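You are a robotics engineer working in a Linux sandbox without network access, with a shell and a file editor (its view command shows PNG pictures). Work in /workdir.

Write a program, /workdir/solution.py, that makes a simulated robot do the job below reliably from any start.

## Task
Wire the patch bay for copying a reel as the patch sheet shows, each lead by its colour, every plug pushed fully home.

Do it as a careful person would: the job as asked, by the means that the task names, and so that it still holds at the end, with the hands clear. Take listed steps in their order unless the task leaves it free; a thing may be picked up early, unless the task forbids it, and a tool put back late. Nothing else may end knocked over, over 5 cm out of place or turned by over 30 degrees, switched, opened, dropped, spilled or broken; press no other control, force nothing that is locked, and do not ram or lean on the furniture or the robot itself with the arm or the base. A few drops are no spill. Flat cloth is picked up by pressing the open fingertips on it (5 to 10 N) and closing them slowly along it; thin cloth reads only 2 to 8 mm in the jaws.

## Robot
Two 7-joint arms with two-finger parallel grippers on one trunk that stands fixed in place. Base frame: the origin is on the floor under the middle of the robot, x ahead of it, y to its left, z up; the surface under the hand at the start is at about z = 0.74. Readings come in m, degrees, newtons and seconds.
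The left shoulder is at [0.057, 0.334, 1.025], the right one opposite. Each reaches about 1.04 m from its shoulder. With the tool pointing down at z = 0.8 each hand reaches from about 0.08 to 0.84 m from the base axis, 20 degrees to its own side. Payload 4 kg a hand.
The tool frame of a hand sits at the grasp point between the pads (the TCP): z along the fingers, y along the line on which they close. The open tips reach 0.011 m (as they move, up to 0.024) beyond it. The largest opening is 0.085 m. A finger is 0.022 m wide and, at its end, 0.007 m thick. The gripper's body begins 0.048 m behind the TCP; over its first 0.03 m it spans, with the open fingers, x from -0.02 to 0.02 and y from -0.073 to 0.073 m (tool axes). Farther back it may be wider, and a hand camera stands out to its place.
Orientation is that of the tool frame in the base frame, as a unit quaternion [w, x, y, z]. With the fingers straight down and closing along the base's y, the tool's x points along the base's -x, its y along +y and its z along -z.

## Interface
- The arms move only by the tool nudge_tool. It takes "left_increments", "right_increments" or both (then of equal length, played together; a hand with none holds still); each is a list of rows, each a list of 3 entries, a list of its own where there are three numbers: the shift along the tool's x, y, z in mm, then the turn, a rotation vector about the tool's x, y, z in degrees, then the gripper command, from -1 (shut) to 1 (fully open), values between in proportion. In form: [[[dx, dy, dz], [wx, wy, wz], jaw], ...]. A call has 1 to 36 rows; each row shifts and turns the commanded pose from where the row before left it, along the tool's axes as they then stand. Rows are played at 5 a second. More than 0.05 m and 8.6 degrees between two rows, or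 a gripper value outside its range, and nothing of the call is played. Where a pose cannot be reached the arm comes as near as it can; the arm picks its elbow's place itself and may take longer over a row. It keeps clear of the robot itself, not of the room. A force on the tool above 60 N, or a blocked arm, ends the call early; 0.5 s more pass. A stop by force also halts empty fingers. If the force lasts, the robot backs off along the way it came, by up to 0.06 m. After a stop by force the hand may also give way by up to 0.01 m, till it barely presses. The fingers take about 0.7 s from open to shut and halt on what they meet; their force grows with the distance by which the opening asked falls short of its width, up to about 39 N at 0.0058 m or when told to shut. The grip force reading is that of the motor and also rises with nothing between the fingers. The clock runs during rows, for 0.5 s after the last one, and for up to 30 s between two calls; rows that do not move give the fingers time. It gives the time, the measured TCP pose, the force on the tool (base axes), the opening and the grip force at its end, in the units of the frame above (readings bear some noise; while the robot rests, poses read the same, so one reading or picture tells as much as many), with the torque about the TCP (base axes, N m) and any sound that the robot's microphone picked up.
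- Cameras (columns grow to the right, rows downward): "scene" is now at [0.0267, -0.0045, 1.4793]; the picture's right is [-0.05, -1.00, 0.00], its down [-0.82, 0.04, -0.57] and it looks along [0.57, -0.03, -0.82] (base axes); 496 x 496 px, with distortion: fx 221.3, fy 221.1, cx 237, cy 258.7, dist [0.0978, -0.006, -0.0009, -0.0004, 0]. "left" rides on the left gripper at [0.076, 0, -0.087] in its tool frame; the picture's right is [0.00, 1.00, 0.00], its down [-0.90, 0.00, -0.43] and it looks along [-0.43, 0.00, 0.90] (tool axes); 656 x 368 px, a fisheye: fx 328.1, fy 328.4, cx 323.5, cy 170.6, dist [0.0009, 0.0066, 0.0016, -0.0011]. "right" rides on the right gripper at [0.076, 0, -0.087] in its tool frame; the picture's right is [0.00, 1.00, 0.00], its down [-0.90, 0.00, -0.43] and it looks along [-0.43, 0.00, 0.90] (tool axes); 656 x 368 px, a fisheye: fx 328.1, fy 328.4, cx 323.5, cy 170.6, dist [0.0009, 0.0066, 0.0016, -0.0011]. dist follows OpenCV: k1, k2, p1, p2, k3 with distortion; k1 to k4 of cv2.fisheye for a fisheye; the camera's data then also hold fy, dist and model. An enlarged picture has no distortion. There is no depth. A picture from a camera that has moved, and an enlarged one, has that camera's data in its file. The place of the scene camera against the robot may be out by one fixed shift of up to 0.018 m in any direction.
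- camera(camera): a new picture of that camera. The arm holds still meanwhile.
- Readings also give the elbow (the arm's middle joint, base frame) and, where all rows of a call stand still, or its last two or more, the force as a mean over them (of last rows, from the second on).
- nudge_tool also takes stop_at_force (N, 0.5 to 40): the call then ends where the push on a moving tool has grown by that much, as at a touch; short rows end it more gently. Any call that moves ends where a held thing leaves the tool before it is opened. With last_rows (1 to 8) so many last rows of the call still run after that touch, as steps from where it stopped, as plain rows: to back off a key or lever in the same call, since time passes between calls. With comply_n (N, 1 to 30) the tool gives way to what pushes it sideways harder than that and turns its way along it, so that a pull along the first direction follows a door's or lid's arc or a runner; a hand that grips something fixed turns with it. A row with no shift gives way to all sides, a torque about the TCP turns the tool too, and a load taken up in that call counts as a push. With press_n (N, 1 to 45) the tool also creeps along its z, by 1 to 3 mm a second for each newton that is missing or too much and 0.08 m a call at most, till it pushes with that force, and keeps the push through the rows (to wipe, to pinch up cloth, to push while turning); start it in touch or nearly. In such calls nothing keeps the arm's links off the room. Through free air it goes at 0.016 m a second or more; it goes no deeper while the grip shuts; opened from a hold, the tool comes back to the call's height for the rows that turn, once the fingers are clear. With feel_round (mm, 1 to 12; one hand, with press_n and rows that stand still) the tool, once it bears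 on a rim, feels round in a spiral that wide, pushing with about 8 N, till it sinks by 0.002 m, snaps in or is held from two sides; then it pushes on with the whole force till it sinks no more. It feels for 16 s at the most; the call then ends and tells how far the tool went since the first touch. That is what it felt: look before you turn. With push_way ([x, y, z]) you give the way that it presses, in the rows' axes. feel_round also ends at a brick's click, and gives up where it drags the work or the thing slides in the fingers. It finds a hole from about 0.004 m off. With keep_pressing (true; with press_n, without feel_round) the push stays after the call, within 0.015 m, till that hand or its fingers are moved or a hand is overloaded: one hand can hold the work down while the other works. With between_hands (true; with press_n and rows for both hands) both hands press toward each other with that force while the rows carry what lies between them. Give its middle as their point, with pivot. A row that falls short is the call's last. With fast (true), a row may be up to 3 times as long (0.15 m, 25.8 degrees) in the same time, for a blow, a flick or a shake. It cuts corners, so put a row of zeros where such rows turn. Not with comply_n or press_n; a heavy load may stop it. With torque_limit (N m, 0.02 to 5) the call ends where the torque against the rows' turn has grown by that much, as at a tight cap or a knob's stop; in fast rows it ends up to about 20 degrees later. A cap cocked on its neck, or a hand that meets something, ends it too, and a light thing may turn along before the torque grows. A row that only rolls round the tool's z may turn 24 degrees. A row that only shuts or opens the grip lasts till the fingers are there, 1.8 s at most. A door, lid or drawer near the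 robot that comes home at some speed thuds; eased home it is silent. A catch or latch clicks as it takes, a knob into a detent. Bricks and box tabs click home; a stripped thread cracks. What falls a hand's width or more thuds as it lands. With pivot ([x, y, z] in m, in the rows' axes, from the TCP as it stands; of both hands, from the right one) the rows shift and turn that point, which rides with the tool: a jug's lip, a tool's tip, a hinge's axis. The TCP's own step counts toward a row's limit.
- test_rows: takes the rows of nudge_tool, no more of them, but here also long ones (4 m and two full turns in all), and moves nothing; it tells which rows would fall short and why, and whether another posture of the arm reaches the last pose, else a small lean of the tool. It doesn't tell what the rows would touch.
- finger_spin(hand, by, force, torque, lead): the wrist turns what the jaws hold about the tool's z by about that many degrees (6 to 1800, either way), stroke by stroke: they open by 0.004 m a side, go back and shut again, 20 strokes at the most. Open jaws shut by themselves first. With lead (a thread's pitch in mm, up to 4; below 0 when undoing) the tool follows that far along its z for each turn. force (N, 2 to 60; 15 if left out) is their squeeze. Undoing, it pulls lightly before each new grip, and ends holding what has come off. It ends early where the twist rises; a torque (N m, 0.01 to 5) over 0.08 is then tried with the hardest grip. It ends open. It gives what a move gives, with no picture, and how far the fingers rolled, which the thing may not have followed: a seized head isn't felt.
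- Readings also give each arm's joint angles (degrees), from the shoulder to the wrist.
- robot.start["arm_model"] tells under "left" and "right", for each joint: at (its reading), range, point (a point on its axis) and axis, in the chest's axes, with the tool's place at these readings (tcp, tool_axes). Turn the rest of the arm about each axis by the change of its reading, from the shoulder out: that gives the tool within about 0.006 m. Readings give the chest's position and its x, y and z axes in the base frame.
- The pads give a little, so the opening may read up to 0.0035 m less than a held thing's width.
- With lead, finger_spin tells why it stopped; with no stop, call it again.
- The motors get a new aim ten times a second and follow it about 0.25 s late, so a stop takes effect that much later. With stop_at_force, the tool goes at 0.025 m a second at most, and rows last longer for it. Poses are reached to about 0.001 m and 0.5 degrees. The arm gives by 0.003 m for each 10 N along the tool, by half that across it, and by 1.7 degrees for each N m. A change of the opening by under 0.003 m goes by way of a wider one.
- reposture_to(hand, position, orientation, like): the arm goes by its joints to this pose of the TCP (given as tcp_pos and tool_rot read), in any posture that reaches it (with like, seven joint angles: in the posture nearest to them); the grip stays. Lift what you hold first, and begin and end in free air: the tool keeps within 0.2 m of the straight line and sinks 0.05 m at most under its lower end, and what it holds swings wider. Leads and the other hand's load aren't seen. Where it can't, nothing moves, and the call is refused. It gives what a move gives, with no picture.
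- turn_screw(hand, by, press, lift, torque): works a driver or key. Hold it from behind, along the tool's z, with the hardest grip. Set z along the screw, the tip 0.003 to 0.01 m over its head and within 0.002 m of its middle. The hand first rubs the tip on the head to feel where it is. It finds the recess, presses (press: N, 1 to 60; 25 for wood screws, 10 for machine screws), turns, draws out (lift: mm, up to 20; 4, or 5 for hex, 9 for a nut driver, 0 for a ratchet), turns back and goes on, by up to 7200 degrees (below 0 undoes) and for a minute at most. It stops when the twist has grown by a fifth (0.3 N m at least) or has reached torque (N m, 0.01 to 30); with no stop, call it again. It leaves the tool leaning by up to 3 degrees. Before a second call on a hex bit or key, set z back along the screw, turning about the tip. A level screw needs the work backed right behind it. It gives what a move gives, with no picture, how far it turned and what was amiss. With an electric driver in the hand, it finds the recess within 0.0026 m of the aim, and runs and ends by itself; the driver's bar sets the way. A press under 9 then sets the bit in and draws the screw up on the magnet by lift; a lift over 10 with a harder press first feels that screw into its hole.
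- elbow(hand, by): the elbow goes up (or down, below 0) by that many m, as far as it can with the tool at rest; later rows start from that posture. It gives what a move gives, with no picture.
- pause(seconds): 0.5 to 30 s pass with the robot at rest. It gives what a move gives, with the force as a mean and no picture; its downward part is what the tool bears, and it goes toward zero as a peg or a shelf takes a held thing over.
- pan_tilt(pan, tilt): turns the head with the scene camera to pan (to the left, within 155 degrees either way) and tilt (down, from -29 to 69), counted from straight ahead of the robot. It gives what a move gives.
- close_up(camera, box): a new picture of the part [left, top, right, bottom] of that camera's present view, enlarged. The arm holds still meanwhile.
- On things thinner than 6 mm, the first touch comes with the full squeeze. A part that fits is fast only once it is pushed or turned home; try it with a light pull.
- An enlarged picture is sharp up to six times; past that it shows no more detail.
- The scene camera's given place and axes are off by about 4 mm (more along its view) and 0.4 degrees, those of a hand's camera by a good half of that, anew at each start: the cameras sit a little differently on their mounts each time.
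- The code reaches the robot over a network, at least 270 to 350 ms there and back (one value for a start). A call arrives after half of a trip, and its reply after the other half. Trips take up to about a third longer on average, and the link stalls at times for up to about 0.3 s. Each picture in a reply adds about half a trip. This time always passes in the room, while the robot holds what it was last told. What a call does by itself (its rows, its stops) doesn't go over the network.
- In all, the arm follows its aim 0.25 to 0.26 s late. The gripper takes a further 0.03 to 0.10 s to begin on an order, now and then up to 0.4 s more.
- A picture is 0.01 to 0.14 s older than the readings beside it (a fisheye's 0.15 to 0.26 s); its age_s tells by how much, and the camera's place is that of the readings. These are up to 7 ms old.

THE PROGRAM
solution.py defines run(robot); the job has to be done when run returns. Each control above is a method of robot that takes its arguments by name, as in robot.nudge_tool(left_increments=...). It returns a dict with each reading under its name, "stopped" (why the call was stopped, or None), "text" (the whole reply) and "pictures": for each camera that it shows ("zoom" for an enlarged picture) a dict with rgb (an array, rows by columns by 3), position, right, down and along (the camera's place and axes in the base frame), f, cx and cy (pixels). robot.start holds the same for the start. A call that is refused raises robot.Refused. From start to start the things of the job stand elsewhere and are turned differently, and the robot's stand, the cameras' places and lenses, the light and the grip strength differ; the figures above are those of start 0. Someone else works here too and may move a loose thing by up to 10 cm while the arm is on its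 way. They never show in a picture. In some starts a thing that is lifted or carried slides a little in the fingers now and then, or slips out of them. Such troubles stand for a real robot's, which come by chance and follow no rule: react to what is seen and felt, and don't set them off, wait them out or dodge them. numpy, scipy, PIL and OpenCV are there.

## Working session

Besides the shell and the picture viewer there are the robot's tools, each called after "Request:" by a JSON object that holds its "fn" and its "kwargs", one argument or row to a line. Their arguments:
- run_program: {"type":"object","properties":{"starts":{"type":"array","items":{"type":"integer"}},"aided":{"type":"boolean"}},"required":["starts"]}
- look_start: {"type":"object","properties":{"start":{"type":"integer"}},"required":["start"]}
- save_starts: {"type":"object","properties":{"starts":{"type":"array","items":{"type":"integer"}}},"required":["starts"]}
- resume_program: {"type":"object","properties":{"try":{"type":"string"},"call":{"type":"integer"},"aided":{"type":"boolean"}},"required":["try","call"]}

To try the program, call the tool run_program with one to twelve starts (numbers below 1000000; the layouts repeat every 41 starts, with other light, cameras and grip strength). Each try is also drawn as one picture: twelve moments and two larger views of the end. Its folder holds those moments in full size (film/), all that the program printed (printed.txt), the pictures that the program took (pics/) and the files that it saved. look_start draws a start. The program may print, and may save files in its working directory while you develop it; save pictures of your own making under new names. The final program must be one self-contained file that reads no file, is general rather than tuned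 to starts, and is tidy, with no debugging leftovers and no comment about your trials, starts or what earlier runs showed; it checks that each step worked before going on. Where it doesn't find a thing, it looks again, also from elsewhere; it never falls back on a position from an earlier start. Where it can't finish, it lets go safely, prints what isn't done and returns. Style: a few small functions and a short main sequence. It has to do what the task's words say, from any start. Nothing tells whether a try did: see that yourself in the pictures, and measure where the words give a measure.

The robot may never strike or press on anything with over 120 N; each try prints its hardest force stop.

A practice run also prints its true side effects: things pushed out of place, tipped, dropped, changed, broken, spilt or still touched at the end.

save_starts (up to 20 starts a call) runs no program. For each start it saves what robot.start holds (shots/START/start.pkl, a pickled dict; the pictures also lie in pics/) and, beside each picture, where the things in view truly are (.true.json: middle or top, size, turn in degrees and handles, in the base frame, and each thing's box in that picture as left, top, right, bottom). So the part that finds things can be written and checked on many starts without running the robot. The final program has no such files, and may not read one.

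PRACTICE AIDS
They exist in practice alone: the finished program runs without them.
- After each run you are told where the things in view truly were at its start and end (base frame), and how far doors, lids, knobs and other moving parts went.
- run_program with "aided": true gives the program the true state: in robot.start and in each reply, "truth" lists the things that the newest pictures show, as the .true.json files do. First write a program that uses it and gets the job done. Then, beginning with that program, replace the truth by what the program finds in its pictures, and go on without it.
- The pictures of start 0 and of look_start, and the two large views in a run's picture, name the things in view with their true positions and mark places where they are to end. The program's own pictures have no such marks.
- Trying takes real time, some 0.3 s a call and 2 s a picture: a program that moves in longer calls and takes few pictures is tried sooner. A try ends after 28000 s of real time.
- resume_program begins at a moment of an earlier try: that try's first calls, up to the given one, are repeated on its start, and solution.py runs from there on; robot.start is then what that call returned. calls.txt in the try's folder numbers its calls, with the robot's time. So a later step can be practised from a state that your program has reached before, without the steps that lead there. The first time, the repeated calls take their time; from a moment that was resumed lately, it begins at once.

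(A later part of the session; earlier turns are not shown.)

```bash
                        return hand, grip, target
        return None

    def search(self, colour):
        """Look over the table with the hands' cameras until a plug of that colour shows."""
        for sign, (x, y) in product((1, -1), SEARCH_PLACES):
            if self.inspect(self.bay.to_base([x, y * sign, -BAY_HEIGHT]))[colour]:
                return

    def find(self, colour, limit):
        """A plan for a loose plug of that colour, or None."""
        if self.setbacks[colour] >= 3 and self.anchor(colour) is None and len(self.loose[colour]) < 2:
            self.search(colour)
        looked, plugs = [], []
        for rough in self.loose[colour][:3]:
            if len(plugs) < len(self.empty_sockets(colour)) and all(
                    np.linalg.norm(rough.centre - point) > 0.05 for point in looked):
                looked.append(rough.centre)
                plugs = distinct(plugs + self.inspect(rough.centre)[colour])
        return self.plan(colour, plugs[:2], limit)

    def take(self, hand, grip, colour):
        """Go down to the plug, see that it is still there, and grip it."""
        self.park(but=hand)
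        hand.opening = grip.opening + 0.015
        hand.move(over(grip.pose), grip.pose.raised(0.045))
        now = Search([hand.look(grip.plug.centre, 0.05)], colour, grip.plug.centre).refine(grip.plug)
        print("  relook", round(now.score, 2), 1000 * (now.centre - grip.plug.centre), wrap(now.heading - grip.plug.heading))
        if now.score < 0.5 or np.linalg.norm(now.centre - grip.plug.centre) > 0.005:
            raise Trouble(f"the {colour} plug has moved")
        if now.dip == 0 and now.score > 0.8:
            grip = grip._replace(plug=now)
        hand.opening = grip.opening
        hand.settle(grip.pose.raised(0.018))
        hand.press(-0.021 if now.dip == 0 else -0.019, 3)
        width, pose = hand.grip(0.0), hand.pose()
        if not (0.012 if grip.along == ON_BARREL else 0.003) < width < 0.0165:
            hand.grip(grip.opening + 0.004)
            raise Trouble(f"the {hand.side} hand has no clean grip on the {colour} plug")
        hand.hold = Hold(grip.tilt, (grip.plug.tip - pose.position) @ pose.axes * [1, 0, 1])
        print("  hold", np.round(1000 * (hand.hold.tip - grip.hold.tip), 1))

    def put_down(self, hand, colour):
        """Lay the held plug on a free part of the strip, or failing that on what is under it."""
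        anchor, heading = self.anchor(colour), self.bay.turn - 100 * hand.sign
        start = SOCKETS[anchor][1] - 0.12 * hand.sign if anchor is not None else self.bay.to_own(hand.pose().position)[1]
        others = [plug.centre for plugs in self.loose.values() for plug in plugs[:2]] + [np.zeros(3)]
        spots = self.bay.to_base(lattice([STRIP + 0.01], start + np.arange(-0.12, 0.25, 0.03) * hand.sign, [-BAY_HEIGHT]))

        def cost(spot):
            room = np.linalg.norm(others - (spot - 0.04 * direction(heading)), axis=1).min()
            return np.linalg.norm(spot - spots[0]) - 5 * min(room, 0.07)

        hand.press(0.04, 25)
        for spot in sorted(spots, key=cost):
            down = hand.hold.pose(spot + 0.03 * UP, heading, 15)
            way = [hand.pose().raised(max(TABLE_Z + 0.14 - hand.height(), 0.0)),
                   down.shifted(-0.06 * direction(heading)).raised(0.07), down]
            if hand.reaches(*way):
                with suppress(Trouble):
                    hand.carry(*way)
                break
        hand.press(TABLE_Z + 0.01 - hand.height(), 3)

    def touch(self, hand, mouth, offset, above, below):
        """Lower the pin beside the socket's middle until it meets something; gives its height there."""
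        hand.settle(mouth.raised(above).shifted(turn_z(mouth.heading) @ offset))
        hand.press(-above - below, 7)
        print("peck", offset, round(1000 * (hand.height() - mouth.position[2]), 1), hand.read("force"))
        return hand.height() - mouth.position[2]

    def socket_error(self, hand, socket):
        """How far from their expected places the hand's camera now sees the sockets near that one."""
        places = hand.bay.to_base(SOCKETS)
        view = hand.look(places[socket], 0.075)
        errors = [view.at_height(pixel, places[k][2]) - places[k] for k, pixel in ring_pixels(view, hand.bay).items()
                  if np.linalg.norm(places[k] - places[socket]) < 0.11]
        print("  rings", len(errors), np.round(1000 * np.median(errors or [np.zeros(3)], axis=0), 1))
        return np.median(errors or [np.zeros(3)], axis=0)

    def sweep(self, hand, mouth, socket, angle):
        """Push what cords lie on the socket out over the bay's edge with the pin."""
        way, length = (direction(angle), 0.055) if socket < 6 else (-direction(angle), 0.085)
        low, way = mouth.raised(0.002), self.bay.axes @ way
        with suppress(Trouble):
            hand.carry(low.shifted(-0.012 * way).raised(0.012), low.shifted(-0.012 * way), low.shifted(length * way))
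        hand.move(low.raised(0.002), step=0.01)

    def find_socket(self, hand, mouth):
        """Peck round the socket until the pin sinks into it."""
        for offset in PECKS:
            hand.nudge(0.004 * UP)
            height = self.touch(hand, mouth, offset, 0.004, 0.014)
            if height < -0.008:
                return
            if height < -0.005 and offset != PECKS[0]:
                break
        raise Trouble("the pin does not find its socket")

    def snaps(self, hand):
        """Push the plug down in steps, giving way sideways; tells whether it snapped home."""
        hand.press(-0.012, 9)
        for _ in range(10):
            force = np.array(hand.read("force"))
            if force[2] > (16 if "snap" in hand.sounds else 27):
                break
            hand.nudge(np.r_[0.00015 * force[:2], -0.004])
            print("  push", round(1000 * (hand.height() - self.bay.origin[2]), 1), hand.read("force"), hand.sounds)
        z = hand.height()
        hand.nudge(0.00025 * max(hand.read("force")[2], 0) * UP)
        print("home", round(1000 * (z - self.bay.origin[2]), 1), hand.sounds)
        return "snap" in hand.sounds

    def grip_in_socket(self, hand, pose):
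        """Grip a plug that stands in a socket."""
        hand.settle(pose)
        if hand.grip(0.0) < 0.012:
            hand.grip(0.026)
            raise Trouble("no plug stands in the socket")

    def insert(self, hand, target):
        """Push the held plug home. If it stops short, grip it afresh, or clear the cords away."""
        error = np.zeros(3)
        for angle in [None, *SWEEPS]:
            hand.sounds, mouth = "", self.mouth(hand, hand.hold, target).shifted(error)
            surface = mouth.raised(self.touch(hand, mouth, (0.0, 0.007, 0.0), 0.016, 0.018))
            if abs(surface.position[2] - mouth.position[2]) > 0.015 or not hand.holds():
                raise Trouble("the plug has slid in the jaws")
            if angle is None:
                error = self.socket_error(hand, target.socket)
                surface = surface.shifted(error)
            else:
                hand.look(hand.bay.to_base(SOCKETS[target.socket]), 0.075)
                self.sweep(hand, surface, target.socket, angle)
            self.find_socket(hand, surface)
            if self.snaps(hand):
                return
            short = np.clip(hand.height() - surface.position[2] + PIN, 0.003, 0.02)
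            hand.grip(0.021)
            hand.hold = Hold.usual(hand.hold.tilt)
            mouth = self.mouth(hand, hand.hold, target).shifted(error)
            self.grip_in_socket(hand, mouth.raised(short + 0.002 - PIN))
            if angle is None and self.snaps(hand):
                return
            hand.press(mouth.position[2] + 0.016 - hand.height(), 25)
        raise Trouble("the plug does not go home")

    def plug_in(self, hand, target, colour):
        """Carry the held plug to its socket and push it home."""
        *way, last = self.way_to_socket(hand, hand.hold, hand.pose(), target, self.anchor(colour) is None)
        hand.move(*way, step=0.016)
        hand.carry(last, last.raised(-0.055))
        self.insert(hand, target)
        self.filled[target.socket] = colour
        hand.grip(0.026)

    def let_go(self, hand, colour):
        """Put down what the hand still holds, open it and draw it back."""
        if hand.holds():
            self.put_down(hand, colour)
        hand.grip(max(hand.opening, 0.026))
        with suppress(Trouble):
            hand.move(hand.pose().withdrawn(0.08), step=0.025)

    def fetch(self, colour, hand, grip, target):
        """Bring a loose plug into its socket, or at least to a better place."""
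        try:
            self.misses.append(grip.pose.position)
            self.take(hand, grip, colour)
            if target is None:
                raise Trouble(f"the {colour} plug had to be moved first")
            self.plug_in(hand, target, colour)
            self.misses.pop()
        finally:
            self.let_go(hand, colour)

    def plan_anew(self, colour):
        """A hand, and the targets from and to which it can move the lead's one seated plug."""
        anchor, hold = self.anchor(colour), Hold.usual(SLANT)
        hands = sorted(self.hands, key=lambda hand: -hand.sign * self.seated(self.wiring[colour][0]).centre[1])
        for socket, hand in product(self.wiring[colour], hands[::-1] if self.setbacks[colour] % 3 == 2 else hands):
            for source, target in product(*(self.targets(hand, hold, k, but=anchor) for k in (anchor, socket))):
                home = self.mouth(hand, hold, source).raised(-PIN)
                if hand.reaches(home.withdrawn(0.08).raised(0.1), home,
                                *self.way_to_socket(hand, hold, home.raised(0.04), target, True)):
                    return hand, source, target
        raise Trouble(f"no hand reaches socket {anchor}")

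    def lay_anew(self, colour):
        """Draw out the one plug of a lead that is in, lay the lead out, and plug it into the far row."""
        self.park()
        hand, source, target = self.plan_anew(colour)
        hand.opening, hand.hold = 0.026, Hold.usual(SLANT)
        home = self.mouth(hand, hand.hold, source).raised(-PIN)
        try:
            hand.move(home.withdrawn(0.08).raised(0.1), home.withdrawn(0.08))
            hand.carry(home)
            self.grip_in_socket(hand, home)
            del self.filled[source.socket]
            hand.press(PIN + 0.01, 35)
            hand.carry(*self.way_to_lay(hand, hand.hold, hand.pose(), target.socket)[:2])
            self.plug_in(hand, target, colour)
        finally:
            self.let_go(hand, colour)

    def next_lead(self):
        """The unfinished lead to go on with: one that is half done, else the one that lies nearest;
        after some setbacks the others come first."""
        def rank(colour):
            nearest = min([plug.centre[0] for plug in self.loose[colour][:2]] + [9])
            return self.setbacks[colour] // 6, self.anchor(colour) is None, colour == "white", nearest

        self.scan()
        return min((colour for colour in HUES if self.empty_sockets(colour) and self.setbacks[colour] < PATIENCE),
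                   key=rank, default=None)

    def advance(self, colour):
        """Get one more plug of that lead in."""
        half_done = self.anchor(colour) is not None
        plan = self.find(colour, 5 if half_done and self.setbacks[colour] % 4 != 3 else np.inf)
        if plan:
            self.fetch(colour, *plan)
        elif half_done:
            self.setbacks[colour] += 1
            self.lay_anew(colour)
        else:
            self.setbacks[colour] += 2
            raise Trouble(f"no {colour} plug can be found that a hand can grip")


def run(robot):
    job = Job(robot)
    job.survey()
    while colour := job.next_lead():
        try:
            job.advance(colour)
        except Trouble as trouble:
            print("Not done:", trouble)
            job.setbacks[colour] += 1
    print("FILLED", len(job.filled))
'''
open('src/e_job.py','w').write(new)
p='src/d_plan.py'; s=open(p).read()
a=s.index('def roomiest_grip'); b=s.index('def over')
s=s[:a]+'''def roomiest(grip, obstacles):
    """The room for the hand, and the grip, with the opening and shift that leave the most."""
    obstacles = np.vstack([obstacles, plug_balls(grip.plug)])
    jaws = [(0.022, 0.0), (0.020, 0.0), (0.020, 0.001), (0.020, -0.001)]
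    if grip.along != ON_BARREL:
        jaws += [(0.020, 0.004), (0.020, -0.004), (0.015, 0.0), (0.015, 0.002), (0.015, -0.002)]
    grips = [grip._replace(opening=opening, aside=aside) for opening, aside in jaws]
    return max(((round(min(clearance(grip.pose, grip.opening, obstacles), 0.003), 4), grip) for grip in grips),
               key=lambda option: option[0])


'''+s[b:]
open(p,'w').write(s)
p='dev.py'; s=open(p).read()
s=s.replace("d{x.dip(x.heading):.0f}","d{x.dip:.0f}").replace('along {x.along})"','along {x.along} bank {x.bank})"').replace("h{x.mouth.heading:.0f}","h{x.heading:.0f}")
s=s.replace("extra = {h.side: h.frame() for h in _S.get(\"hands\", [])}","extra = {h.side: (h.pose().position, h.pose().axes) for h in _S.get(\"hands\", [])}; extra['holds'] = {h.side: h.hold and tuple(h.hold) for h in _S.get(\"hands\", [])}")
s=s.replace("h.camera.correction, h.camera.grey)","h.camera.correction, h.camera.grey, 'slit', round(h.offset*1000,1))")
s=s.replace('''if n == "test_rows" and "short" in r["text"]: print("  test:", r["text"][:150])''','''if n == "test_rows" and "short" in r["text"]: print("  test:", len(next(iter(k.values()))), r["text"][:130])''')
open(p,'w').write(s)
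E
sed -i 's/survey scan inspect search take put_down regrip check_hold plug_in insert sweep lay_anew advance check/survey scan inspect search take put_down plug_in insert sweep lay_anew advance check/' mk.sh
sed -i "s/'> regrip',/'> put_down',/; s/ tilt (\\\\d+) along (\\\\S+)\\\\)/ tilt (\\\\S+) along (\\\\S+) bank (\\\\S+)\\\\)/; s/t\\\\5 a\\\\6'/t\\\\5 a\\\\6 b\\\\7 '/; s/.removesuffix(' a0.0')/.replace(' b0 ',' ').strip()/" br.sh; grep -n "take" br.sh
cat > t10.py <<'E'
# offline dry run of the planner with a fake robot
from off import *
import builtins
class FH(Hand):
    def __init__(s,side):
        s.side,s.sign,s.offset,s.opening=side,1 if side=='left' else -1,0,0.03
    def reaches(s,*p): return s.spans(*p)
for bx,by in ((0.555,0.059),(0.555,-0.09),(0.705,0.059),(0.705,-0.141)):
    j=Job.__new__(Job); j.hands=[FH('left'),FH('right')]; j.bay=Place(bx,by,0.79,0); j.sheet=Place(bx+0.13,by-0.27,0.74,-5); j.level=0.7475
    for h in j.hands: h.bay=j.bay
    j.wiring=dict(red=(0,10),blue=(2,8),yellow=(3,11),green=(4,6),white=(5,7)); j.filled={}; j.misses=[]; j.setbacks=dict.fromkeys(HUES,0); j.loose={c:[] for c in HUES}
    print=lambda *a:None; out=[]
    for c,(x,y,h) in dict(yellow=(-.17,.14,-90),blue=(-.17,-.14,90),red=(-.07,.27,-90),green=(-.03,-.27,90),white=(.047,.24,-70)).items():
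        t=time.time(); p=j.plan(c,[Plug(j.bay.to_base([x,y,-0.0425]),direction(h),0.98)],np.inf)
        f=lambda p: p and f"{p[0].side[0]} t{p[1].tilt} b{p[1].bank} {p[2] and (p[2].socket,round(p[2].heading))}"
        s=f"{c}: {f(p)}"; hand=p[0]
        if p[2]:
            w=j.way_to_socket(hand,p[1].hold,p[1].pose,p[2],True); s+=f" lay{j.bay.to_own(w[2].position)[1]-SOCKETS[p[2].socket][1]:.2f} turn{j.bay.to_own(w[-2].position)[1]-SOCKETS[p[2].socket][1]:.2f}"
            j.filled[p[2].socket]=c
            if p[2].socket>5:
                hand,a,b=j.plan_anew(c); s+=f" anew {hand.side[0]} {b.socket}"; del j.filled[a.socket]; j.filled[b.socket]=c
            p=j.plan(c,[Plug(j.bay.to_base([-.16,SOCKETS[j.anchor(c)][1]+.13*hand.sign,-0.0425]),direction(120*hand.sign),0.98)],5); s+=' > '+str(f(p))
        for k in j.wiring[c]: j.filled[k]=c
        out.append(s+f" {time.time()-t:.1f}s")
    builtins.print(bx,by,*out,sep='\n   ')
E
python t10.py
```

```text
18:    if l.startswith('> take'): s='@'+n+re.sub(r'> take \[(\w)\w+, G\(P\(\[[^]]*\] (h\S+) d(\S+) s(\S\S\S\S).* tilt (\S+) along (\S+) bank (\S+)\).*',r' take \1 \2 d\3 s\4 t\5 a\6 b\7 ',l).replace(' d0 ',' ').replace(' d-0 ',' ').replace(' a0.0 ',' ').replace(' b0 ',' ').strip()
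  options [(np.float64(0.2), 'l', 30, 0.0, 0, 3), (np.float64(1.6), 'l', 30, 0.0, 7, 3), (np.float64(1.6), 'l', 30, 0.0, -7, 3), (np.float64(2.2), 'l', 30, 0.0, 0, 11), (np.float64(2.4), 'l', -78, 0.0, 0, 11), (np.float64(2.6), 'l', -68, 0.0, 0, 11), (np.float64(2.8), 'r', -78, 0.0, 0, 11), (np.float64(2.8), 'l', -58, 0.0, 0, 11), (np.float64(3.6), 'l', 30, 0.0, 7, 11), (np.float64(3.6), 'l', 30, 0.0, -7, 11), (np.float64(3.8), 'l', -78, 0.0, 7, 11), (np.float64(4.0), 'l', -68, 0.0, 7, 11)]
  options [(np.float64(0.3), 'l', -78, 0.0, 0, 11), (np.float64(0.5), 'l', -68, 0.0, 0, 11), (np.float64(0.6), 'r', -78, 0.0, 0, 11), (np.float64(0.8), 'r', -68, 0.0, 0, 11), (np.float64(1.7), 'l', -78, 0.0, 7, 11), (np.float64(1.9), 'l', -68, 0.0, 7, 11), (np.float64(1.9), 'l', -78, 0.0, -7, 11), (np.float64(2.0), 'r', -78, 0.0, 7, 11), (np.float64(2.2), 'r', -68, 0.0, 7, 11), (np.float64(2.2), 'r', -78, 0.0, -7, 11), (np.float64(6.3), 'l', np.float64(80.0), 0.0, 0, None), (np.float64(6.5), 'l', np.float64(80.0), 0.035, 0, None)]
  options [(np.float64(0.3), 'r', 30, 0.0, 0, 2), (np.float64(1.7), 'r', 30, 0.0, 7, 2), (np.float64(1.7), 'r', 30, 0.0, -7, 2), (np.float64(2.3), 'r', 30, 0.0, 0, 8), (np.float64(2.5), 'r', -78, 0.0, 0, 8), (np.float64(2.7), 'l', -78, 0.0, 0, 8), (np.float64(2.7), 'r', -68, 0.0, 0, 8), (np.float64(2.9), 'l', -68, 0.0, 0, 8), (np.float64(2.9), 'r', -58, 0.0, 0, 8), (np.float64(3.1), 'l', -58, 0.0, 0, 8), (np.float64(3.7), 'r', 30, 0.0, 7, 8), (np.float64(3.7), 'r', 30, 0.0, -7, 8)]
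  options [(np.float64(0.4), 'r', -78, 0.0, 0, 8), (np.float64(0.5), 'l', -78, 0.0, 0, 8), (np.float64(0.6), 'r', -68, 0.0, 0, 8), (np.float64(0.7), 'l', -68, 0.0, 0, 8), (np.float64(1.8), 'r', -78, 0.0, -7, 8), (np.float64(1.9), 'l', -78, 0.0, -7, 8), (np.float64(2.0), 'r', -68, 0.0, -7, 8), (np.float64(2.1), 'l', -68, 0.0, -7, 8), (np.float64(2.3), 'r', -78, 0.0, 7, 8), (np.float64(2.4), 'l', -78, 0.0, 7, 8), (np.float64(6.4), 'r', np.float64(80.0), 0.0, 0, None), (np.float64(6.5), 'l', np.float64(80.0), 0.0, 0, None)]
  options [(np.float64(0.2), 'l', 30, 0.0, 0, 0), (np.float64(1.6), 'l', 30, 0.0, 7, 0), (np.float64(1.6), 'l', 30, 0.0, -7, 0), (np.float64(2.2), 'l', 30, 0.0, 0, 10), (np.float64(2.4), 'l', -78, 0.0, 0, 10), (np.float64(2.6), 'l', -68, 0.0, 0, 10), (np.float64(2.8), 'l', -58, 0.0, 0, 10), (np.float64(3.6), 'l', 30, 0.0, 7, 10), (np.float64(3.6), 'l', 30, 0.0, -7, 10), (np.float64(3.8), 'l', -78, 0.0, 7, 10), (np.float64(3.8), 'l', -78, 0.0, -7, 10), (np.float64(4.0), 'l', -68, 0.0, 7, 10)]
  options [(np.float64(0.4), 'l', -78, 0.0, 0, 10), (np.float64(0.5), 'r', -78, 0.0, 0, 10), (np.float64(0.6), 'l', -68, 0.0, 0, 10), (np.float64(0.7), 'r', -68, 0.0, 0, 10), (np.float64(1.8), 'l', -78, 0.0, -7, 10), (np.float64(1.9), 'r', -78, 0.0, -7, 10), (np.float64(2.0), 'l', -78, 0.0, 7, 10), (np.float64(2.0), 'l', -68, 0.0, -7, 10), (np.float64(2.1), 'r', -78, 0.0, 7, 10), (np.float64(2.1), 'r', -68, 0.0, -7, 10), (np.float64(6.4), 'l', np.float64(80.0), 0.0, 0, None), (np.float64(6.5), 'r', np.float64(80.0), 0.0, 0, None)]
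  options [(np.float64(0.4), 'r', 30, 0.0, 0, 4), (np.float64(1.8), 'r', 30, 0.0, 7, 4), (np.float64(1.8), 'r', 30, 0.0, -7, 4), (np.float64(2.4), 'r', 30, 0.0, 0, 6), (np.float64(2.6), 'r', -78, 0.0, 0, 6), (np.float64(2.8), 'r', -68, 0.0, 0, 6), (np.float64(3.0), 'r', -58, 0.0, 0, 6), (np.float64(3.8), 'r', 30, 0.0, 7, 6), (np.float64(3.8), 'r', 30, 0.0, -7, 6), (np.float64(4.0), 'r', -78, 0.0, 7, 6), (np.float64(4.0), 'r', -78, 0.0, -7, 6), (np.float64(4.2), 'r', -68, 0.0, 7, 6)]
  options [(np.float64(0.3), 'r', -78, 0.0, 0, 6), (np.float64(0.5), 'r', -68, 0.0, 0, 6), (np.float64(0.6), 'l', -78, 0.0, 0, 6), (np.float64(0.8), 'l', -68, 0.0, 0, 6), (np.float64(1.7), 'r', -78, 0.0, 7, 6), (np.float64(1.7), 'r', -78, 0.0, -7, 6), (np.float64(1.9), 'r', -68, 0.0, 7, 6), (np.float64(1.9), 'r', -68, 0.0, -7, 6), (np.float64(2.0), 'l', -78, 0.0, 7, 6), (np.float64(2.0), 'l', -78, 0.0, -7, 6), (np.float64(2.2), 'l', -68, 0.0, 7, 6), (np.float64(2.2), 'l', -68, 0.0, -7, 6)]
  options [(np.float64(0.3), 'l', 30, 0.0, 0, 5), (np.float64(1.7), 'l', 30, 0.0, 7, 5), (np.float64(1.7), 'l', 30, 0.0, -7, 5), (np.float64(2.3), 'l', 30, 0.0, 0, 7), (np.float64(2.5), 'l', -78, 0.0, 0, 7), (np.float64(2.7), 'l', -68, 0.0, 0, 7), (np.float64(2.9), 'l', -58, 0.0, 0, 7), (np.float64(3.7), 'l', 30, 0.0, 7, 7), (np.float64(3.7), 'l', 30, 0.0, -7, 7), (np.float64(3.9), 'l', -78, 0.0, 7, 7), (np.float64(3.9), 'l', -78, 0.0, -7, 7), (np.float64(4.1), 'l', -68, 0.0, 7, 7)]
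  options [(np.float64(0.4), 'l', -78, 0.0, 0, 7), (np.float64(0.5), 'r', -78, 0.0, 0, 7), (np.float64(0.6), 'l', -68, 0.0, 0, 7), (np.float64(0.7), 'r', -68, 0.0, 0, 7), (np.float64(1.8), 'l', -78, 0.0, 7, 7), (np.float64(1.9), 'r', -78, 0.0, 7, 7), (np.float64(2.0), 'l', -68, 0.0, 7, 7), (np.float64(2.1), 'r', -68, 0.0, 7, 7), (np.float64(2.2), 'l', -78, 0.0, -7, 7), (np.float64(2.4), 'r', -78, 0.0, -7, 7), (np.float64(6.4), 'l', np.float64(80.0), 0.0, 0, None), (np.float64(6.5), 'r', np.float64(80.0), 0.0, 0, None)]
0.555
   0.059
   yellow: l t30 b0 (3, 175) lay0.09 turn0.00 > l t-78 b0 (11, 175) 1.8s
   blue: r t30 b0 (2, 175) lay-0.09 turn0.00 > r t-78 b0 (8, 185) 2.1s
   red: l t30 b0 (10, 175) lay0.09 turn0.00 anew r 0 > l t-78 b0 (10, 175) 1.7s
   green: r t30 b0 (4, 185) lay-0.09 turn-0.00 > r t-78 b0 (6, 185) 1.2s
   white: l t30 b0 (5, 175) lay0.09 turn0.00 > l t-78 b0 (7, 195) 1.2s
  options [(np.float64(0.4), 'l', 30, 0.0, 0, 3), (np.float64(1.8), 'l', 30, 0.0, 7, 3), (np.float64(1.8), 'l', 30, 0.0, -7, 3), (np.float64(2.4), 'l', 30, 0.0, 0, 11), (np.float64(2.6), 'l', -78, 0.0, 0, 11), (np.float64(2.7), 'r', -78, 0.0, 0, 11), (np.float64(2.8), 'l', -68, 0.0, 0, 11), (np.float64(2.9), 'r', -68, 0.0, 0, 11), (np.float64(3.0), 'l', -58, 0.0, 0, 11), (np.float64(3.1), 'r', -58, 0.0, 0, 11), (np.float64(3.8), 'l', 30, 0.0, 7, 11), (np.float64(3.8), 'l', 30, 0.0, -7, 11)]
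  options [(np.float64(0.4), 'l', -78, 0.0, 0, 11), (np.float64(0.5), 'r', -78, 0.0, 0, 11), (np.float64(0.6), 'l', -68, 0.0, 0, 11), (np.float64(0.7), 'r', -68, 0.0, 0, 11), (np.float64(1.8), 'l', -78, 0.0, 7, 11), (np.float64(1.9), 'r', -78, 0.0, 7, 11), (np.float64(2.0), 'l', -68, 0.0, 7, 11), (np.float64(2.1), 'r', -68, 0.0, 7, 11), (np.float64(2.1), 'l', -78, 0.0, -7, 11), (np.float64(2.1), 'r', -78, 0.0, -7, 11), (np.float64(6.4), 'l', np.float64(80.0), 0.0, 0, None), (np.float64(6.5), 'r', np.float64(80.0), 0.0, 0, None)]
  options [(np.float64(0.2), 'r', 30, 0.0, 0, 2), (np.float64(1.6), 'r', 30, 0.0, 7, 2), (np.float64(1.6), 'r', 30, 0.0, -7, 2), (np.float64(2.2), 'r', 30, 0.0, 0, 8), (np.float64(2.4), 'r', -78, 0.0, 0, 8), (np.float64(2.6), 'r', -68, 0.0, 0, 8), (np.float64(2.8), 'r', -58, 0.0, 0, 8), (np.float64(3.6), 'r', 30, 0.0, 7, 8), (np.float64(3.6), 'r', 30, 0.0, -7, 8), (np.float64(3.8), 'r', -78, 0.0, -7, 8), (np.float64(4.0), 'r', -68, 0.0, -7, 8), (np.float64(4.2), 'r', -58, 0.0, 7, 8)]
  options [(np.float64(0.2), 'r', -78, 0.0, 0, 8), (np.float64(0.4), 'r', -68, 0.0, 0, 8), (np.float64(0.6), 'l', -78, 0.0, 0, 8), (np.float64(0.8), 'l', -68, 0.0, 0, 8), (np.float64(1.6), 'r', -78, 0.0, -7, 8), (np.float64(1.8), 'r', -68, 0.0, -7, 8), (np.float64(2.0), 'l', -78, 0.0, -7, 8), (np.float64(2.1), 'r', -78, 0.0, 7, 8), (np.float64(2.2), 'l', -68, 0.0, -7, 8), (np.float64(2.5), 'l', -78, 0.0, 7, 8), (np.float64(6.2), 'r', np.float64(80.0), 0.0, 0, None), (np.float64(6.4), 'r', np.float64(80.0), 0.035, 0, None)]
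  options [(np.float64(0.3), 'l', 30, 0.0, 0, 0), (np.float64(1.7), 'l', 30, 0.0, 7, 0), (np.float64(1.7), 'l', 30, 0.0, -7, 0), (np.float64(2.3), 'l', 30, 0.0, 0, 10), (np.float64(2.5), 'l', -78, 0.0, 0, 10), (np.float64(2.7), 'l', -68, 0.0, 0, 10), (np.float64(2.9), 'l', -58, 0.0, 0, 10), (np.float64(3.7), 'l', 30, 0.0, 7, 10), (np.float64(3.7), 'l', 30, 0.0, -7, 10), (np.float64(3.9), 'l', -78, 0.0, 7, 10), (np.float64(3.9), 'l', -78, 0.0, -7, 10), (np.float64(4.1), 'l', -68, 0.0, 7, 10)]
  options [(np.float64(0.3), 'l', -78, 0.0, 0, 10), (np.float64(0.5), 'l', -68, 0.0, 0, 10), (np.float64(0.6), 'r', -78, 0.0, 0, 10), (np.float64(0.8), 'r', -68, 0.0, 0, 10), (np.float64(1.7), 'l', -78, 0.0, 7, 10), (np.float64(1.7), 'l', -78, 0.0, -7, 10), (np.float64(1.9), 'l', -68, 0.0, 7, 10), (np.float64(1.9), 'l', -68, 0.0, -7, 10), (np.float64(2.0), 'r', -78, 0.0, 7, 10), (np.float64(2.0), 'r', -78, 0.0, -7, 10), (np.float64(2.2), 'r', -68, 0.0, 7, 10), (np.float64(2.2), 'r', -68, 0.0, -7, 10)]
  options [(np.float64(0.2), 'r', 30, 0.0, 0, 4), (np.float64(1.6), 'r', 30, 0.0, 7, 4), (np.float64(1.6), 'r', 30, 0.0, -7, 4), (np.float64(2.2), 'r', 30, 0.0, 0, 6), (np.float64(2.4), 'r', -78, 0.0, 0, 6), (np.float64(2.6), 'r', -68, 0.0, 0, 6), (np.float64(2.8), 'r', -58, 0.0, 0, 6), (np.float64(3.6), 'r', 30, 0.0, 7, 6), (np.float64(3.6), 'r', 30, 0.0, -7, 6), (np.float64(3.8), 'r', -78, 0.0, 7, 6), (np.float64(3.8), 'r', -78, 0.0, -7, 6), (np.float64(4.0), 'r', -68, 0.0, 7, 6)]
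  options [(np.float64(0.1), 'r', -78, 0.0, 0, 6), (np.float64(0.3), 'r', -68, 0.0, 0, 6), (np.float64(0.7), 'l', -78, 0.0, 0, 6), (np.float64(0.9), 'l', -68, 0.0, 0, 6), (np.float64(1.5), 'r', -78, 0.0, 7, 6), (np.float64(1.5), 'r', -78, 0.0, -7, 6), (np.float64(1.7), 'r', -68, 0.0, 7, 6), (np.float64(1.7), 'r', -68, 0.0, -7, 6), (np.float64(2.1), 'l', -78, 0.0, 7, 6), (np.float64(2.1), 'l', -78, 0.0, -7, 6), (np.float64(2.3), 'l', -68, 0.0, 7, 6), (np.float64(2.3), 'l', -68, 0.0, -7, 6)]
  options [(np.float64(0.5), 'l', 30, 0.0, 0, 5), (np.float64(1.9), 'l', 30, 0.0, 7, 5), (np.float64(1.9), 'l', 30, 0.0, -7, 5), (np.float64(2.5), 'l', 30, 0.0, 0, 7), (np.float64(2.7), 'l', -78, 0.0, 0, 7), (np.float64(2.9), 'l', -68, 0.0, 0, 7), (np.float64(3.1), 'l', -58, 0.0, 0, 7), (np.float64(3.9), 'l', 30, 0.0, 7, 7), (np.float64(3.9), 'l', 30, 0.0, -7, 7), (np.float64(4.1), 'l', -78, 0.0, 7, 7), (np.float64(4.1), 'l', -78, 0.0, -7, 7), (np.float64(4.3), 'l', -68, 0.0, 7, 7)]
  options [(np.float64(0.4), 'r', -78, 0.0, 0, 7), (np.float64(0.5), 'l', -78, 0.0, 0, 7), (np.float64(0.6), 'r', -68, 0.0, 0, 7), (np.float64(0.7), 'l', -68, 0.0, 0, 7), (np.float64(1.8), 'r', -78, 0.0, 7, 7), (np.float64(1.9), 'l', -78, 0.0, 7, 7), (np.float64(2.0), 'r', -68, 0.0, 7, 7), (np.float64(2.1), 'l', -68, 0.0, 7, 7), (np.float64(2.2), 'r', -78, 0.0, -7, 7), (np.float64(2.4), 'l', -78, 0.0, -7, 7), (np.float64(6.4), 'r', np.float64(80.0), 0.0, 0, None), (np.float64(6.5), 'l', np.float64(80.0), 0.0, 0, None)]
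0.555
   -0.09
   yellow: l t30 b0 (3, 175) lay0.09 turn0.00 > l t-78 b0 (11, 175) 1.5s
   blue: r t30 b0 (2, 175) lay-0.09 turn0.00 > r t-78 b0 (8, 175) 1.2s
   red: l t30 b0 (0, 175) lay0.09 turn0.00 > l t-78 b0 (10, 175) 1.1s
   green: r t30 b0 (4, 185) lay-0.09 turn-0.00 > r t-78 b0 (6, 185) 1.0s
   white: l t30 b0 (5, 175) lay0.09 turn0.00 > r t-78 b0 (7, 185) 1.1s
  options [(np.float64(0.4), 'l', 30, 0.0, 0, 3), (np.float64(1.8), 'l', 30, 0.0, 7, 3), (np.float64(1.8), 'l', 30, 0.0, -7, 3), (np.float64(2.4), 'l', 30, 0.0, 0, 11), (np.float64(2.6), 'l', -78, 0.0, 0, 11), (np.float64(2.8), 'l', -68, 0.0, 0, 11), (np.float64(3.0), 'l', -58, 0.0, 0, 11), (np.float64(3.8), 'l', 30, 0.0, 7, 11), (np.float64(3.8), 'l', 30, 0.0, -7, 11), (np.float64(4.0), 'l', -78, 0.0, 7, 11), (np.float64(4.0), 'l', -78, 0.0, -7, 11), (np.float64(4.2), 'l', -68, 0.0, 7, 11)]
  options [(np.float64(0.4), 'l', -78, 0.0, 0, 11), (np.float64(0.6), 'l', -68, 0.0, 0, 11), (np.float64(0.8), 'r', -78, 0.0, 0, 11), (np.float64(1.0), 'r', -68, 0.0, 0, 11), (np.float64(1.8), 'l', -78, 0.0, 7, 11), (np.float64(2.0), 'l', -68, 0.0, 7, 11), (np.float64(2.1), 'l', -78, 0.0, -7, 11), (np.float64(2.2), 'r', -78, 0.0, 7, 11), (np.float64(2.4), 'r', -68, 0.0, 7, 11), (np.float64(6.4), 'l', np.float64(80.0), 0.0, 0, None), (np.float64(6.6), 'l', np.float64(80.0), 0.035, 0, None), (np.float64(6.8), 'r', np.float64(80.0), 0.0, 0, None)]
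  options [(np.float64(0.5), 'r', 30, 0.0, 0, 2), (np.float64(1.9), 'r', 30, 0.0, 7, 2), (np.float64(1.9), 'r', 30, 0.0, -7, 2), (np.float64(2.5), 'r', 30, 0.0, 0, 8), (np.float64(2.7), 'r', -78, 0.0, 0, 8), (np.float64(2.9), 'l', -78, 0.0, 0, 8), (np.float64(2.9), 'r', -68, 0.0, 0, 8), (np.float64(3.1), 'r', -58, 0.0, 0, 8), (np.float64(3.9), 'r', 30, 0.0, 7, 8), (np.float64(3.9), 'r', 30, 0.0, -7, 8), (np.float64(4.1), 'r', -78, 0.0, 7, 8), (np.float64(4.1), 'r', -78, 0.0, -7, 8)]
  options [(np.float64(0.5), 'r', -78, 0.0, 0, 8), (np.float64(0.6), 'l', -78, 0.0, 0, 8), (np.float64(0.7), 'r', -68, 0.0, 0, 8), (np.float64(0.8), 'l', -68, 0.0, 0, 8), (np.float64(1.9), 'r', -78, 0.0, -7, 8), (np.float64(2.0), 'l', -78, 0.0, -7, 8), (np.float64(2.1), 'r', -68, 0.0, -7, 8), (np.float64(2.2), 'l', -68, 0.0, -7, 8), (np.float64(2.4), 'r', -78, 0.0, 7, 8), (np.float64(2.5), 'l', -78, 0.0, 7, 8), (np.float64(6.5), 'r', np.float64(80.0), 0.0, 0, None), (np.float64(6.6), 'l', np.float64(80.0), 0.0, 0, None)]
  options [(np.float64(0.3), 'l', 30, 0.0, 0, 0), (np.float64(1.7), 'l', 30, 0.0, 7, 0), (np.float64(1.7), 'l', 30, 0.0, -7, 0), (np.float64(2.3), 'l', 30, 0.0, 0, 10), (np.float64(2.5), 'l', -78, 0.0, 0, 10), (np.float64(2.7), 'l', -68, 0.0, 0, 10), (np.float64(2.9), 'l', -58, 0.0, 0, 10), (np.float64(3.7), 'l', 30, 0.0, 7, 10), (np.float64(3.7), 'l', 30, 0.0, -7, 10), (np.float64(3.9), 'l', -78, 0.0, 7, 10), (np.float64(3.9), 'l', -78, 0.0, -7, 10), (np.float64(4.1), 'l', -68, 0.0, 7, 10)]
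  options [(np.float64(0.3), 'l', -78, 0.0, 0, 10), (np.float64(0.5), 'l', -68, 0.0, 0, 10), (np.float64(1.7), 'l', -78, 0.0, 7, 10), (np.float64(1.7), 'l', -78, 0.0, -7, 10), (np.float64(1.9), 'l', -68, 0.0, 7, 10), (np.float64(1.9), 'l', -68, 0.0, -7, 10), (np.float64(6.3), 'l', np.float64(80.0), 0.0, 0, None), (np.float64(6.5), 'l', np.float64(80.0), 0.035, 0, None), (np.float64(6.7), 'l', np.float64(80.0), -0.031, 0, None), (np.float64(6.9), 'l', np.float64(-80.0), 0.0, 0, None), (np.float64(7.1), 'l', np.float64(-80.0), 0.035, 0, None), (np.float64(7.3), 'l', np.float64(-80.0), -0.031, 0, None)]
  options [(np.float64(0.5), 'r', 30, 0.0, 0, 4), (np.float64(1.9), 'r', 30, 0.0, 7, 4), (np.float64(1.9), 'r', 30, 0.0, -7, 4), (np.float64(2.5), 'r', 30, 0.0, 0, 6), (np.float64(2.7), 'r', -78, 0.0, 0, 6), (np.float64(2.9), 'r', -68, 0.0, 0, 6), (np.float64(3.1), 'r', -58, 0.0, 0, 6), (np.float64(3.9), 'r', 30, 0.0, 7, 6), (np.float64(3.9), 'r', 30, 0.0, -7, 6), (np.float64(4.1), 'r', -78, 0.0, 7, 6), (np.float64(4.1), 'r', -78, 0.0, -7, 6), (np.float64(4.3), 'r', -68, 0.0, 7, 6)]
  options [(np.float64(0.4), 'r', -78, 0.0, 0, 6), (np.float64(0.6), 'r', -68, 0.0, 0, 6), (np.float64(0.7), 'l', -78, 0.0, 0, 6), (np.float64(0.9), 'l', -68, 0.0, 0, 6), (np.float64(1.8), 'r', -78, 0.0, 7, 6), (np.float64(1.8), 'r', -78, 0.0, -7, 6), (np.float64(2.0), 'r', -68, 0.0, 7, 6), (np.float64(2.0), 'r', -68, 0.0, -7, 6), (np.float64(2.1), 'l', -78, 0.0, 7, 6), (np.float64(2.1), 'l', -78, 0.0, -7, 6), (np.float64(2.3), 'l', -68, 0.0, 7, 6), (np.float64(2.3), 'l', -68, 0.0, -7, 6)]
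  options [(np.float64(0.5), 'l', 30, 0.0, 0, 5), (np.float64(1.9), 'l', 30, 0.0, 7, 5), (np.float64(1.9), 'l', 30, 0.0, -7, 5), (np.float64(2.5), 'l', 30, 0.0, 0, 7), (np.float64(2.7), 'l', -78, 0.0, 0, 7), (np.float64(2.9), 'l', -68, 0.0, 0, 7), (np.float64(3.1), 'l', -58, 0.0, 0, 7), (np.float64(3.9), 'l', 30, 0.0, 7, 7), (np.float64(3.9), 'l', 30, 0.0, -7, 7), (np.float64(4.1), 'l', -78, 0.0, 7, 7), (np.float64(4.1), 'l', -78, 0.0, -7, 7), (np.float64(4.3), 'l', -68, 0.0, 7, 7)]
  options [(np.float64(0.5), 'l', -78, 0.0, 0, 7), (np.float64(0.7), 'r', -78, 0.0, 0, 7), (np.float64(0.7), 'l', -68, 0.0, 0, 7), (np.float64(0.9), 'r', -68, 0.0, 0, 7), (np.float64(1.9), 'l', -78, 0.0, 7, 7), (np.float64(2.1), 'r', -78, 0.0, 7, 7), (np.float64(2.1), 'l', -68, 0.0, 7, 7), (np.float64(2.3), 'r', -68, 0.0, 7, 7), (np.float64(2.4), 'l', -78, 0.0, -7, 7), (np.float64(2.5), 'r', -78, 0.0, -7, 7), (np.float64(6.5), 'l', np.float64(80.0), 0.0, 0, None), (np.float64(6.7), 'r', np.float64(80.0), 0.0, 0, None)]
0.705
   0.059
   yellow: l t30 b0 (3, 175) lay0.09 turn0.00 > l t-78 b0 (11, 175) 1.0s
   blue: r t30 b0 (2, 175) lay-0.09 turn0.00 > r t-78 b0 (8, 185) 1.3s
   red: l t30 b0 (0, 175) lay0.09 turn0.00 > l t-78 b0 (10, 175) 0.7s
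   green: r t30 b0 (4, 185) lay-0.09 turn-0.00 > r t-78 b0 (6, 185) 1.0s
   white: l t30 b0 (5, 175) lay0.09 turn0.00 > l t-78 b0 (7, 175) 1.2s
  options [(np.float64(0.6), 'l', 30, 0.0, 0, 3), (np.float64(2.0), 'l', 30, 0.0, 7, 3), (np.float64(2.0), 'l', 30, 0.0, -7, 3), (np.float64(2.6), 'l', 30, 0.0, 0, 11), (np.float64(2.8), 'r', -78, 0.0, 0, 11), (np.float64(2.8), 'l', -78, 0.0, 0, 11), (np.float64(3.0), 'r', -68, 0.0, 0, 11), (np.float64(3.0), 'l', -68, 0.0, 0, 11), (np.float64(3.2), 'r', -58, 0.0, 0, 11), (np.float64(3.2), 'l', -58, 0.0, 0, 11), (np.float64(4.0), 'l', 30, 0.0, 7, 11), (np.float64(4.0), 'l', 30, 0.0, -7, 11)]
  options [(np.float64(0.6), 'r', -78, 0.0, 0, 11), (np.float64(0.6), 'l', -78, 0.0, 0, 11), (np.float64(0.8), 'r', -68, 0.0, 0, 11), (np.float64(2.0), 'r', -78, 0.0, 7, 11), (np.float64(2.0), 'l', -78, 0.0, 7, 11), (np.float64(2.2), 'r', -68, 0.0, 7, 11), (np.float64(2.2), 'r', -78, 0.0, -7, 11), (np.float64(2.3), 'l', -78, 0.0, -7, 11), (np.float64(6.6), 'r', np.float64(80.0), 0.0, 0, None), (np.float64(6.6), 'l', np.float64(80.0), 0.0, 0, None), (np.float64(6.8), 'r', np.float64(80.0), 0.035, 0, None), (np.float64(6.8), 'l', np.float64(80.0), 0.035, 0, None)]
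  options [(np.float64(0.3), 'r', 30, 0.0, 0, 2), (np.float64(1.7), 'r', 30, 0.0, 7, 2), (np.float64(1.7), 'r', 30, 0.0, -7, 2), (np.float64(2.3), 'r', 30, 0.0, 0, 8), (np.float64(2.5), 'r', -78, 0.0, 0, 8), (np.float64(2.7), 'r', -68, 0.0, 0, 8), (np.float64(2.9), 'r', -58, 0.0, 0, 8), (np.float64(3.7), 'r', 30, 0.0, 7, 8), (np.float64(3.7), 'r', 30, 0.0, -7, 8), (np.float64(3.9), 'r', -78, 0.0, 7, 8), (np.float64(3.9), 'r', -78, 0.0, -7, 8), (np.float64(4.1), 'r', -68, 0.0, 7, 8)]
  options [(np.float64(0.3), 'r', -78, 0.0, 0, 8), (np.float64(0.5), 'r', -68, 0.0, 0, 8), (np.float64(1.7), 'r', -78, 0.0, -7, 8), (np.float64(1.9), 'r', -68, 0.0, -7, 8), (np.float64(2.2), 'r', -78, 0.0, 7, 8), (np.float64(2.2), 'l', -78, 0.0, -7, 8), (np.float64(2.4), 'l', -68, 0.0, -7, 8), (np.float64(6.3), 'r', np.float64(80.0), 0.0, 0, None), (np.float64(6.5), 'r', np.float64(80.0), 0.035, 0, None), (np.float64(6.7), 'r', np.float64(80.0), -0.031, 0, None), (np.float64(6.9), 'r', np.float64(-80.0), 0.0, 0, None), (np.float64(7.1), 'r', np.float64(-80.0), 0.035, 0, None)]
  options [(np.float64(0.5), 'l', 30, 0.0, 0, 0), (np.float64(1.9), 'l', 30, 0.0, 7, 0), (np.float64(1.9), 'l', 30, 0.0, -7, 0), (np.float64(2.5), 'l', 30, 0.0, 0, 10), (np.float64(2.7), 'l', -78, 0.0, 0, 10), (np.float64(2.9), 'l', -68, 0.0, 0, 10), (np.float64(3.1), 'l', -58, 0.0, 0, 10), (np.float64(3.9), 'l', 30, 0.0, 7, 10), (np.float64(3.9), 'l', 30, 0.0, -7, 10), (np.float64(4.1), 'l', -78, 0.0, 7, 10), (np.float64(4.1), 'l', -78, 0.0, -7, 10), (np.float64(4.3), 'l', -68, 0.0, 7, 10)]
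  options [(np.float64(0.5), 'l', -78, 0.0, 0, 10), (np.float64(0.7), 'l', -68, 0.0, 0, 10), (np.float64(0.7), 'r', -78, 0.0, 0, 10), (np.float64(0.9), 'r', -68, 0.0, 0, 10), (np.float64(1.9), 'l', -78, 0.0, 7, 10), (np.float64(1.9), 'l', -78, 0.0, -7, 10), (np.float64(2.1), 'l', -68, 0.0, 7, 10), (np.float64(2.1), 'l', -68, 0.0, -7, 10), (np.float64(2.1), 'r', -78, 0.0, 7, 10), (np.float64(2.1), 'r', -78, 0.0, -7, 10), (np.float64(2.3), 'r', -68, 0.0, 7, 10), (np.float64(2.3), 'r', -68, 0.0, -7, 10)]
  options [(np.float64(0.3), 'r', 30, 0.0, 0, 4), (np.float64(1.7), 'r', 30, 0.0, -7, 4), (np.float64(2.3), 'r', 30, 0.0, 0, 6), (np.float64(2.5), 'r', -78, 0.0, 0, 6), (np.float64(2.7), 'r', -68, 0.0, 0, 6), (np.float64(2.9), 'r', -58, 0.0, 0, 6), (np.float64(3.7), 'r', 30, 0.0, -7, 6), (np.float64(3.9), 'r', -78, 0.0, 7, 6), (np.float64(3.9), 'r', -78, 0.0, -7, 6), (np.float64(4.1), 'r', -68, 0.0, 7, 6), (np.float64(4.1), 'r', -68, 0.0, -7, 6), (np.float64(4.3), 'r', -58, 0.0, 7, 6)]
  options [(np.float64(0.2), 'r', -78, 0.0, 0, 6), (np.float64(0.4), 'r', -68, 0.0, 0, 6), (np.float64(1.6), 'r', -78, 0.0, 7, 6), (np.float64(1.6), 'r', -78, 0.0, -7, 6), (np.float64(1.8), 'r', -68, 0.0, 7, 6), (np.float64(1.8), 'r', -68, 0.0, -7, 6), (np.float64(6.2), 'r', np.float64(80.0), 0.0, 0, None), (np.float64(6.4), 'r', np.float64(80.0), 0.035, 0, None), (np.float64(6.6), 'r', np.float64(80.0), -0.031, 0, None), (np.float64(6.8), 'r', np.float64(-80.0), 0.0, 0, None), (np.float64(7.0), 'r', np.float64(-80.0), 0.035, 0, None), (np.float64(7.2), 'r', np.float64(-80.0), -0.031, 0, None)]
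  options [(np.float64(0.7), 'l', 30, 0.0, 0, 5), (np.float64(2.1), 'l', 30, 0.0, 7, 5), (np.float64(2.1), 'l', 30, 0.0, -7, 5), (np.float64(2.7), 'l', 30, 0.0, 0, 7), (np.float64(2.9), 'l', -78, 0.0, 0, 7), (np.float64(3.1), 'l', -68, 0.0, 0, 7), (np.float64(3.3), 'l', -58, 0.0, 0, 7), (np.float64(4.1), 'l', 30, 0.0, 7, 7), (np.float64(4.1), 'l', 30, 0.0, -7, 7), (np.float64(4.3), 'l', -78, 0.0, 7, 7), (np.float64(4.3), 'l', -78, 0.0, -7, 7), (np.float64(4.5), 'l', -68, 0.0, 7, 7)]Traceback (most recent call last):
  File "/workdir/t10.py", line 21, in <module>
    hand,a,b=j.plan_anew(c); s+=f" anew {hand.side[0]} {b.socket}"; del j.filled[a.socket]; j.filled[b.socket]=c
             ~~~~~~~~~~~^^^
  File "<string>", line 1071, in plan_anew
off.Trouble: no hand reaches socket 7
```

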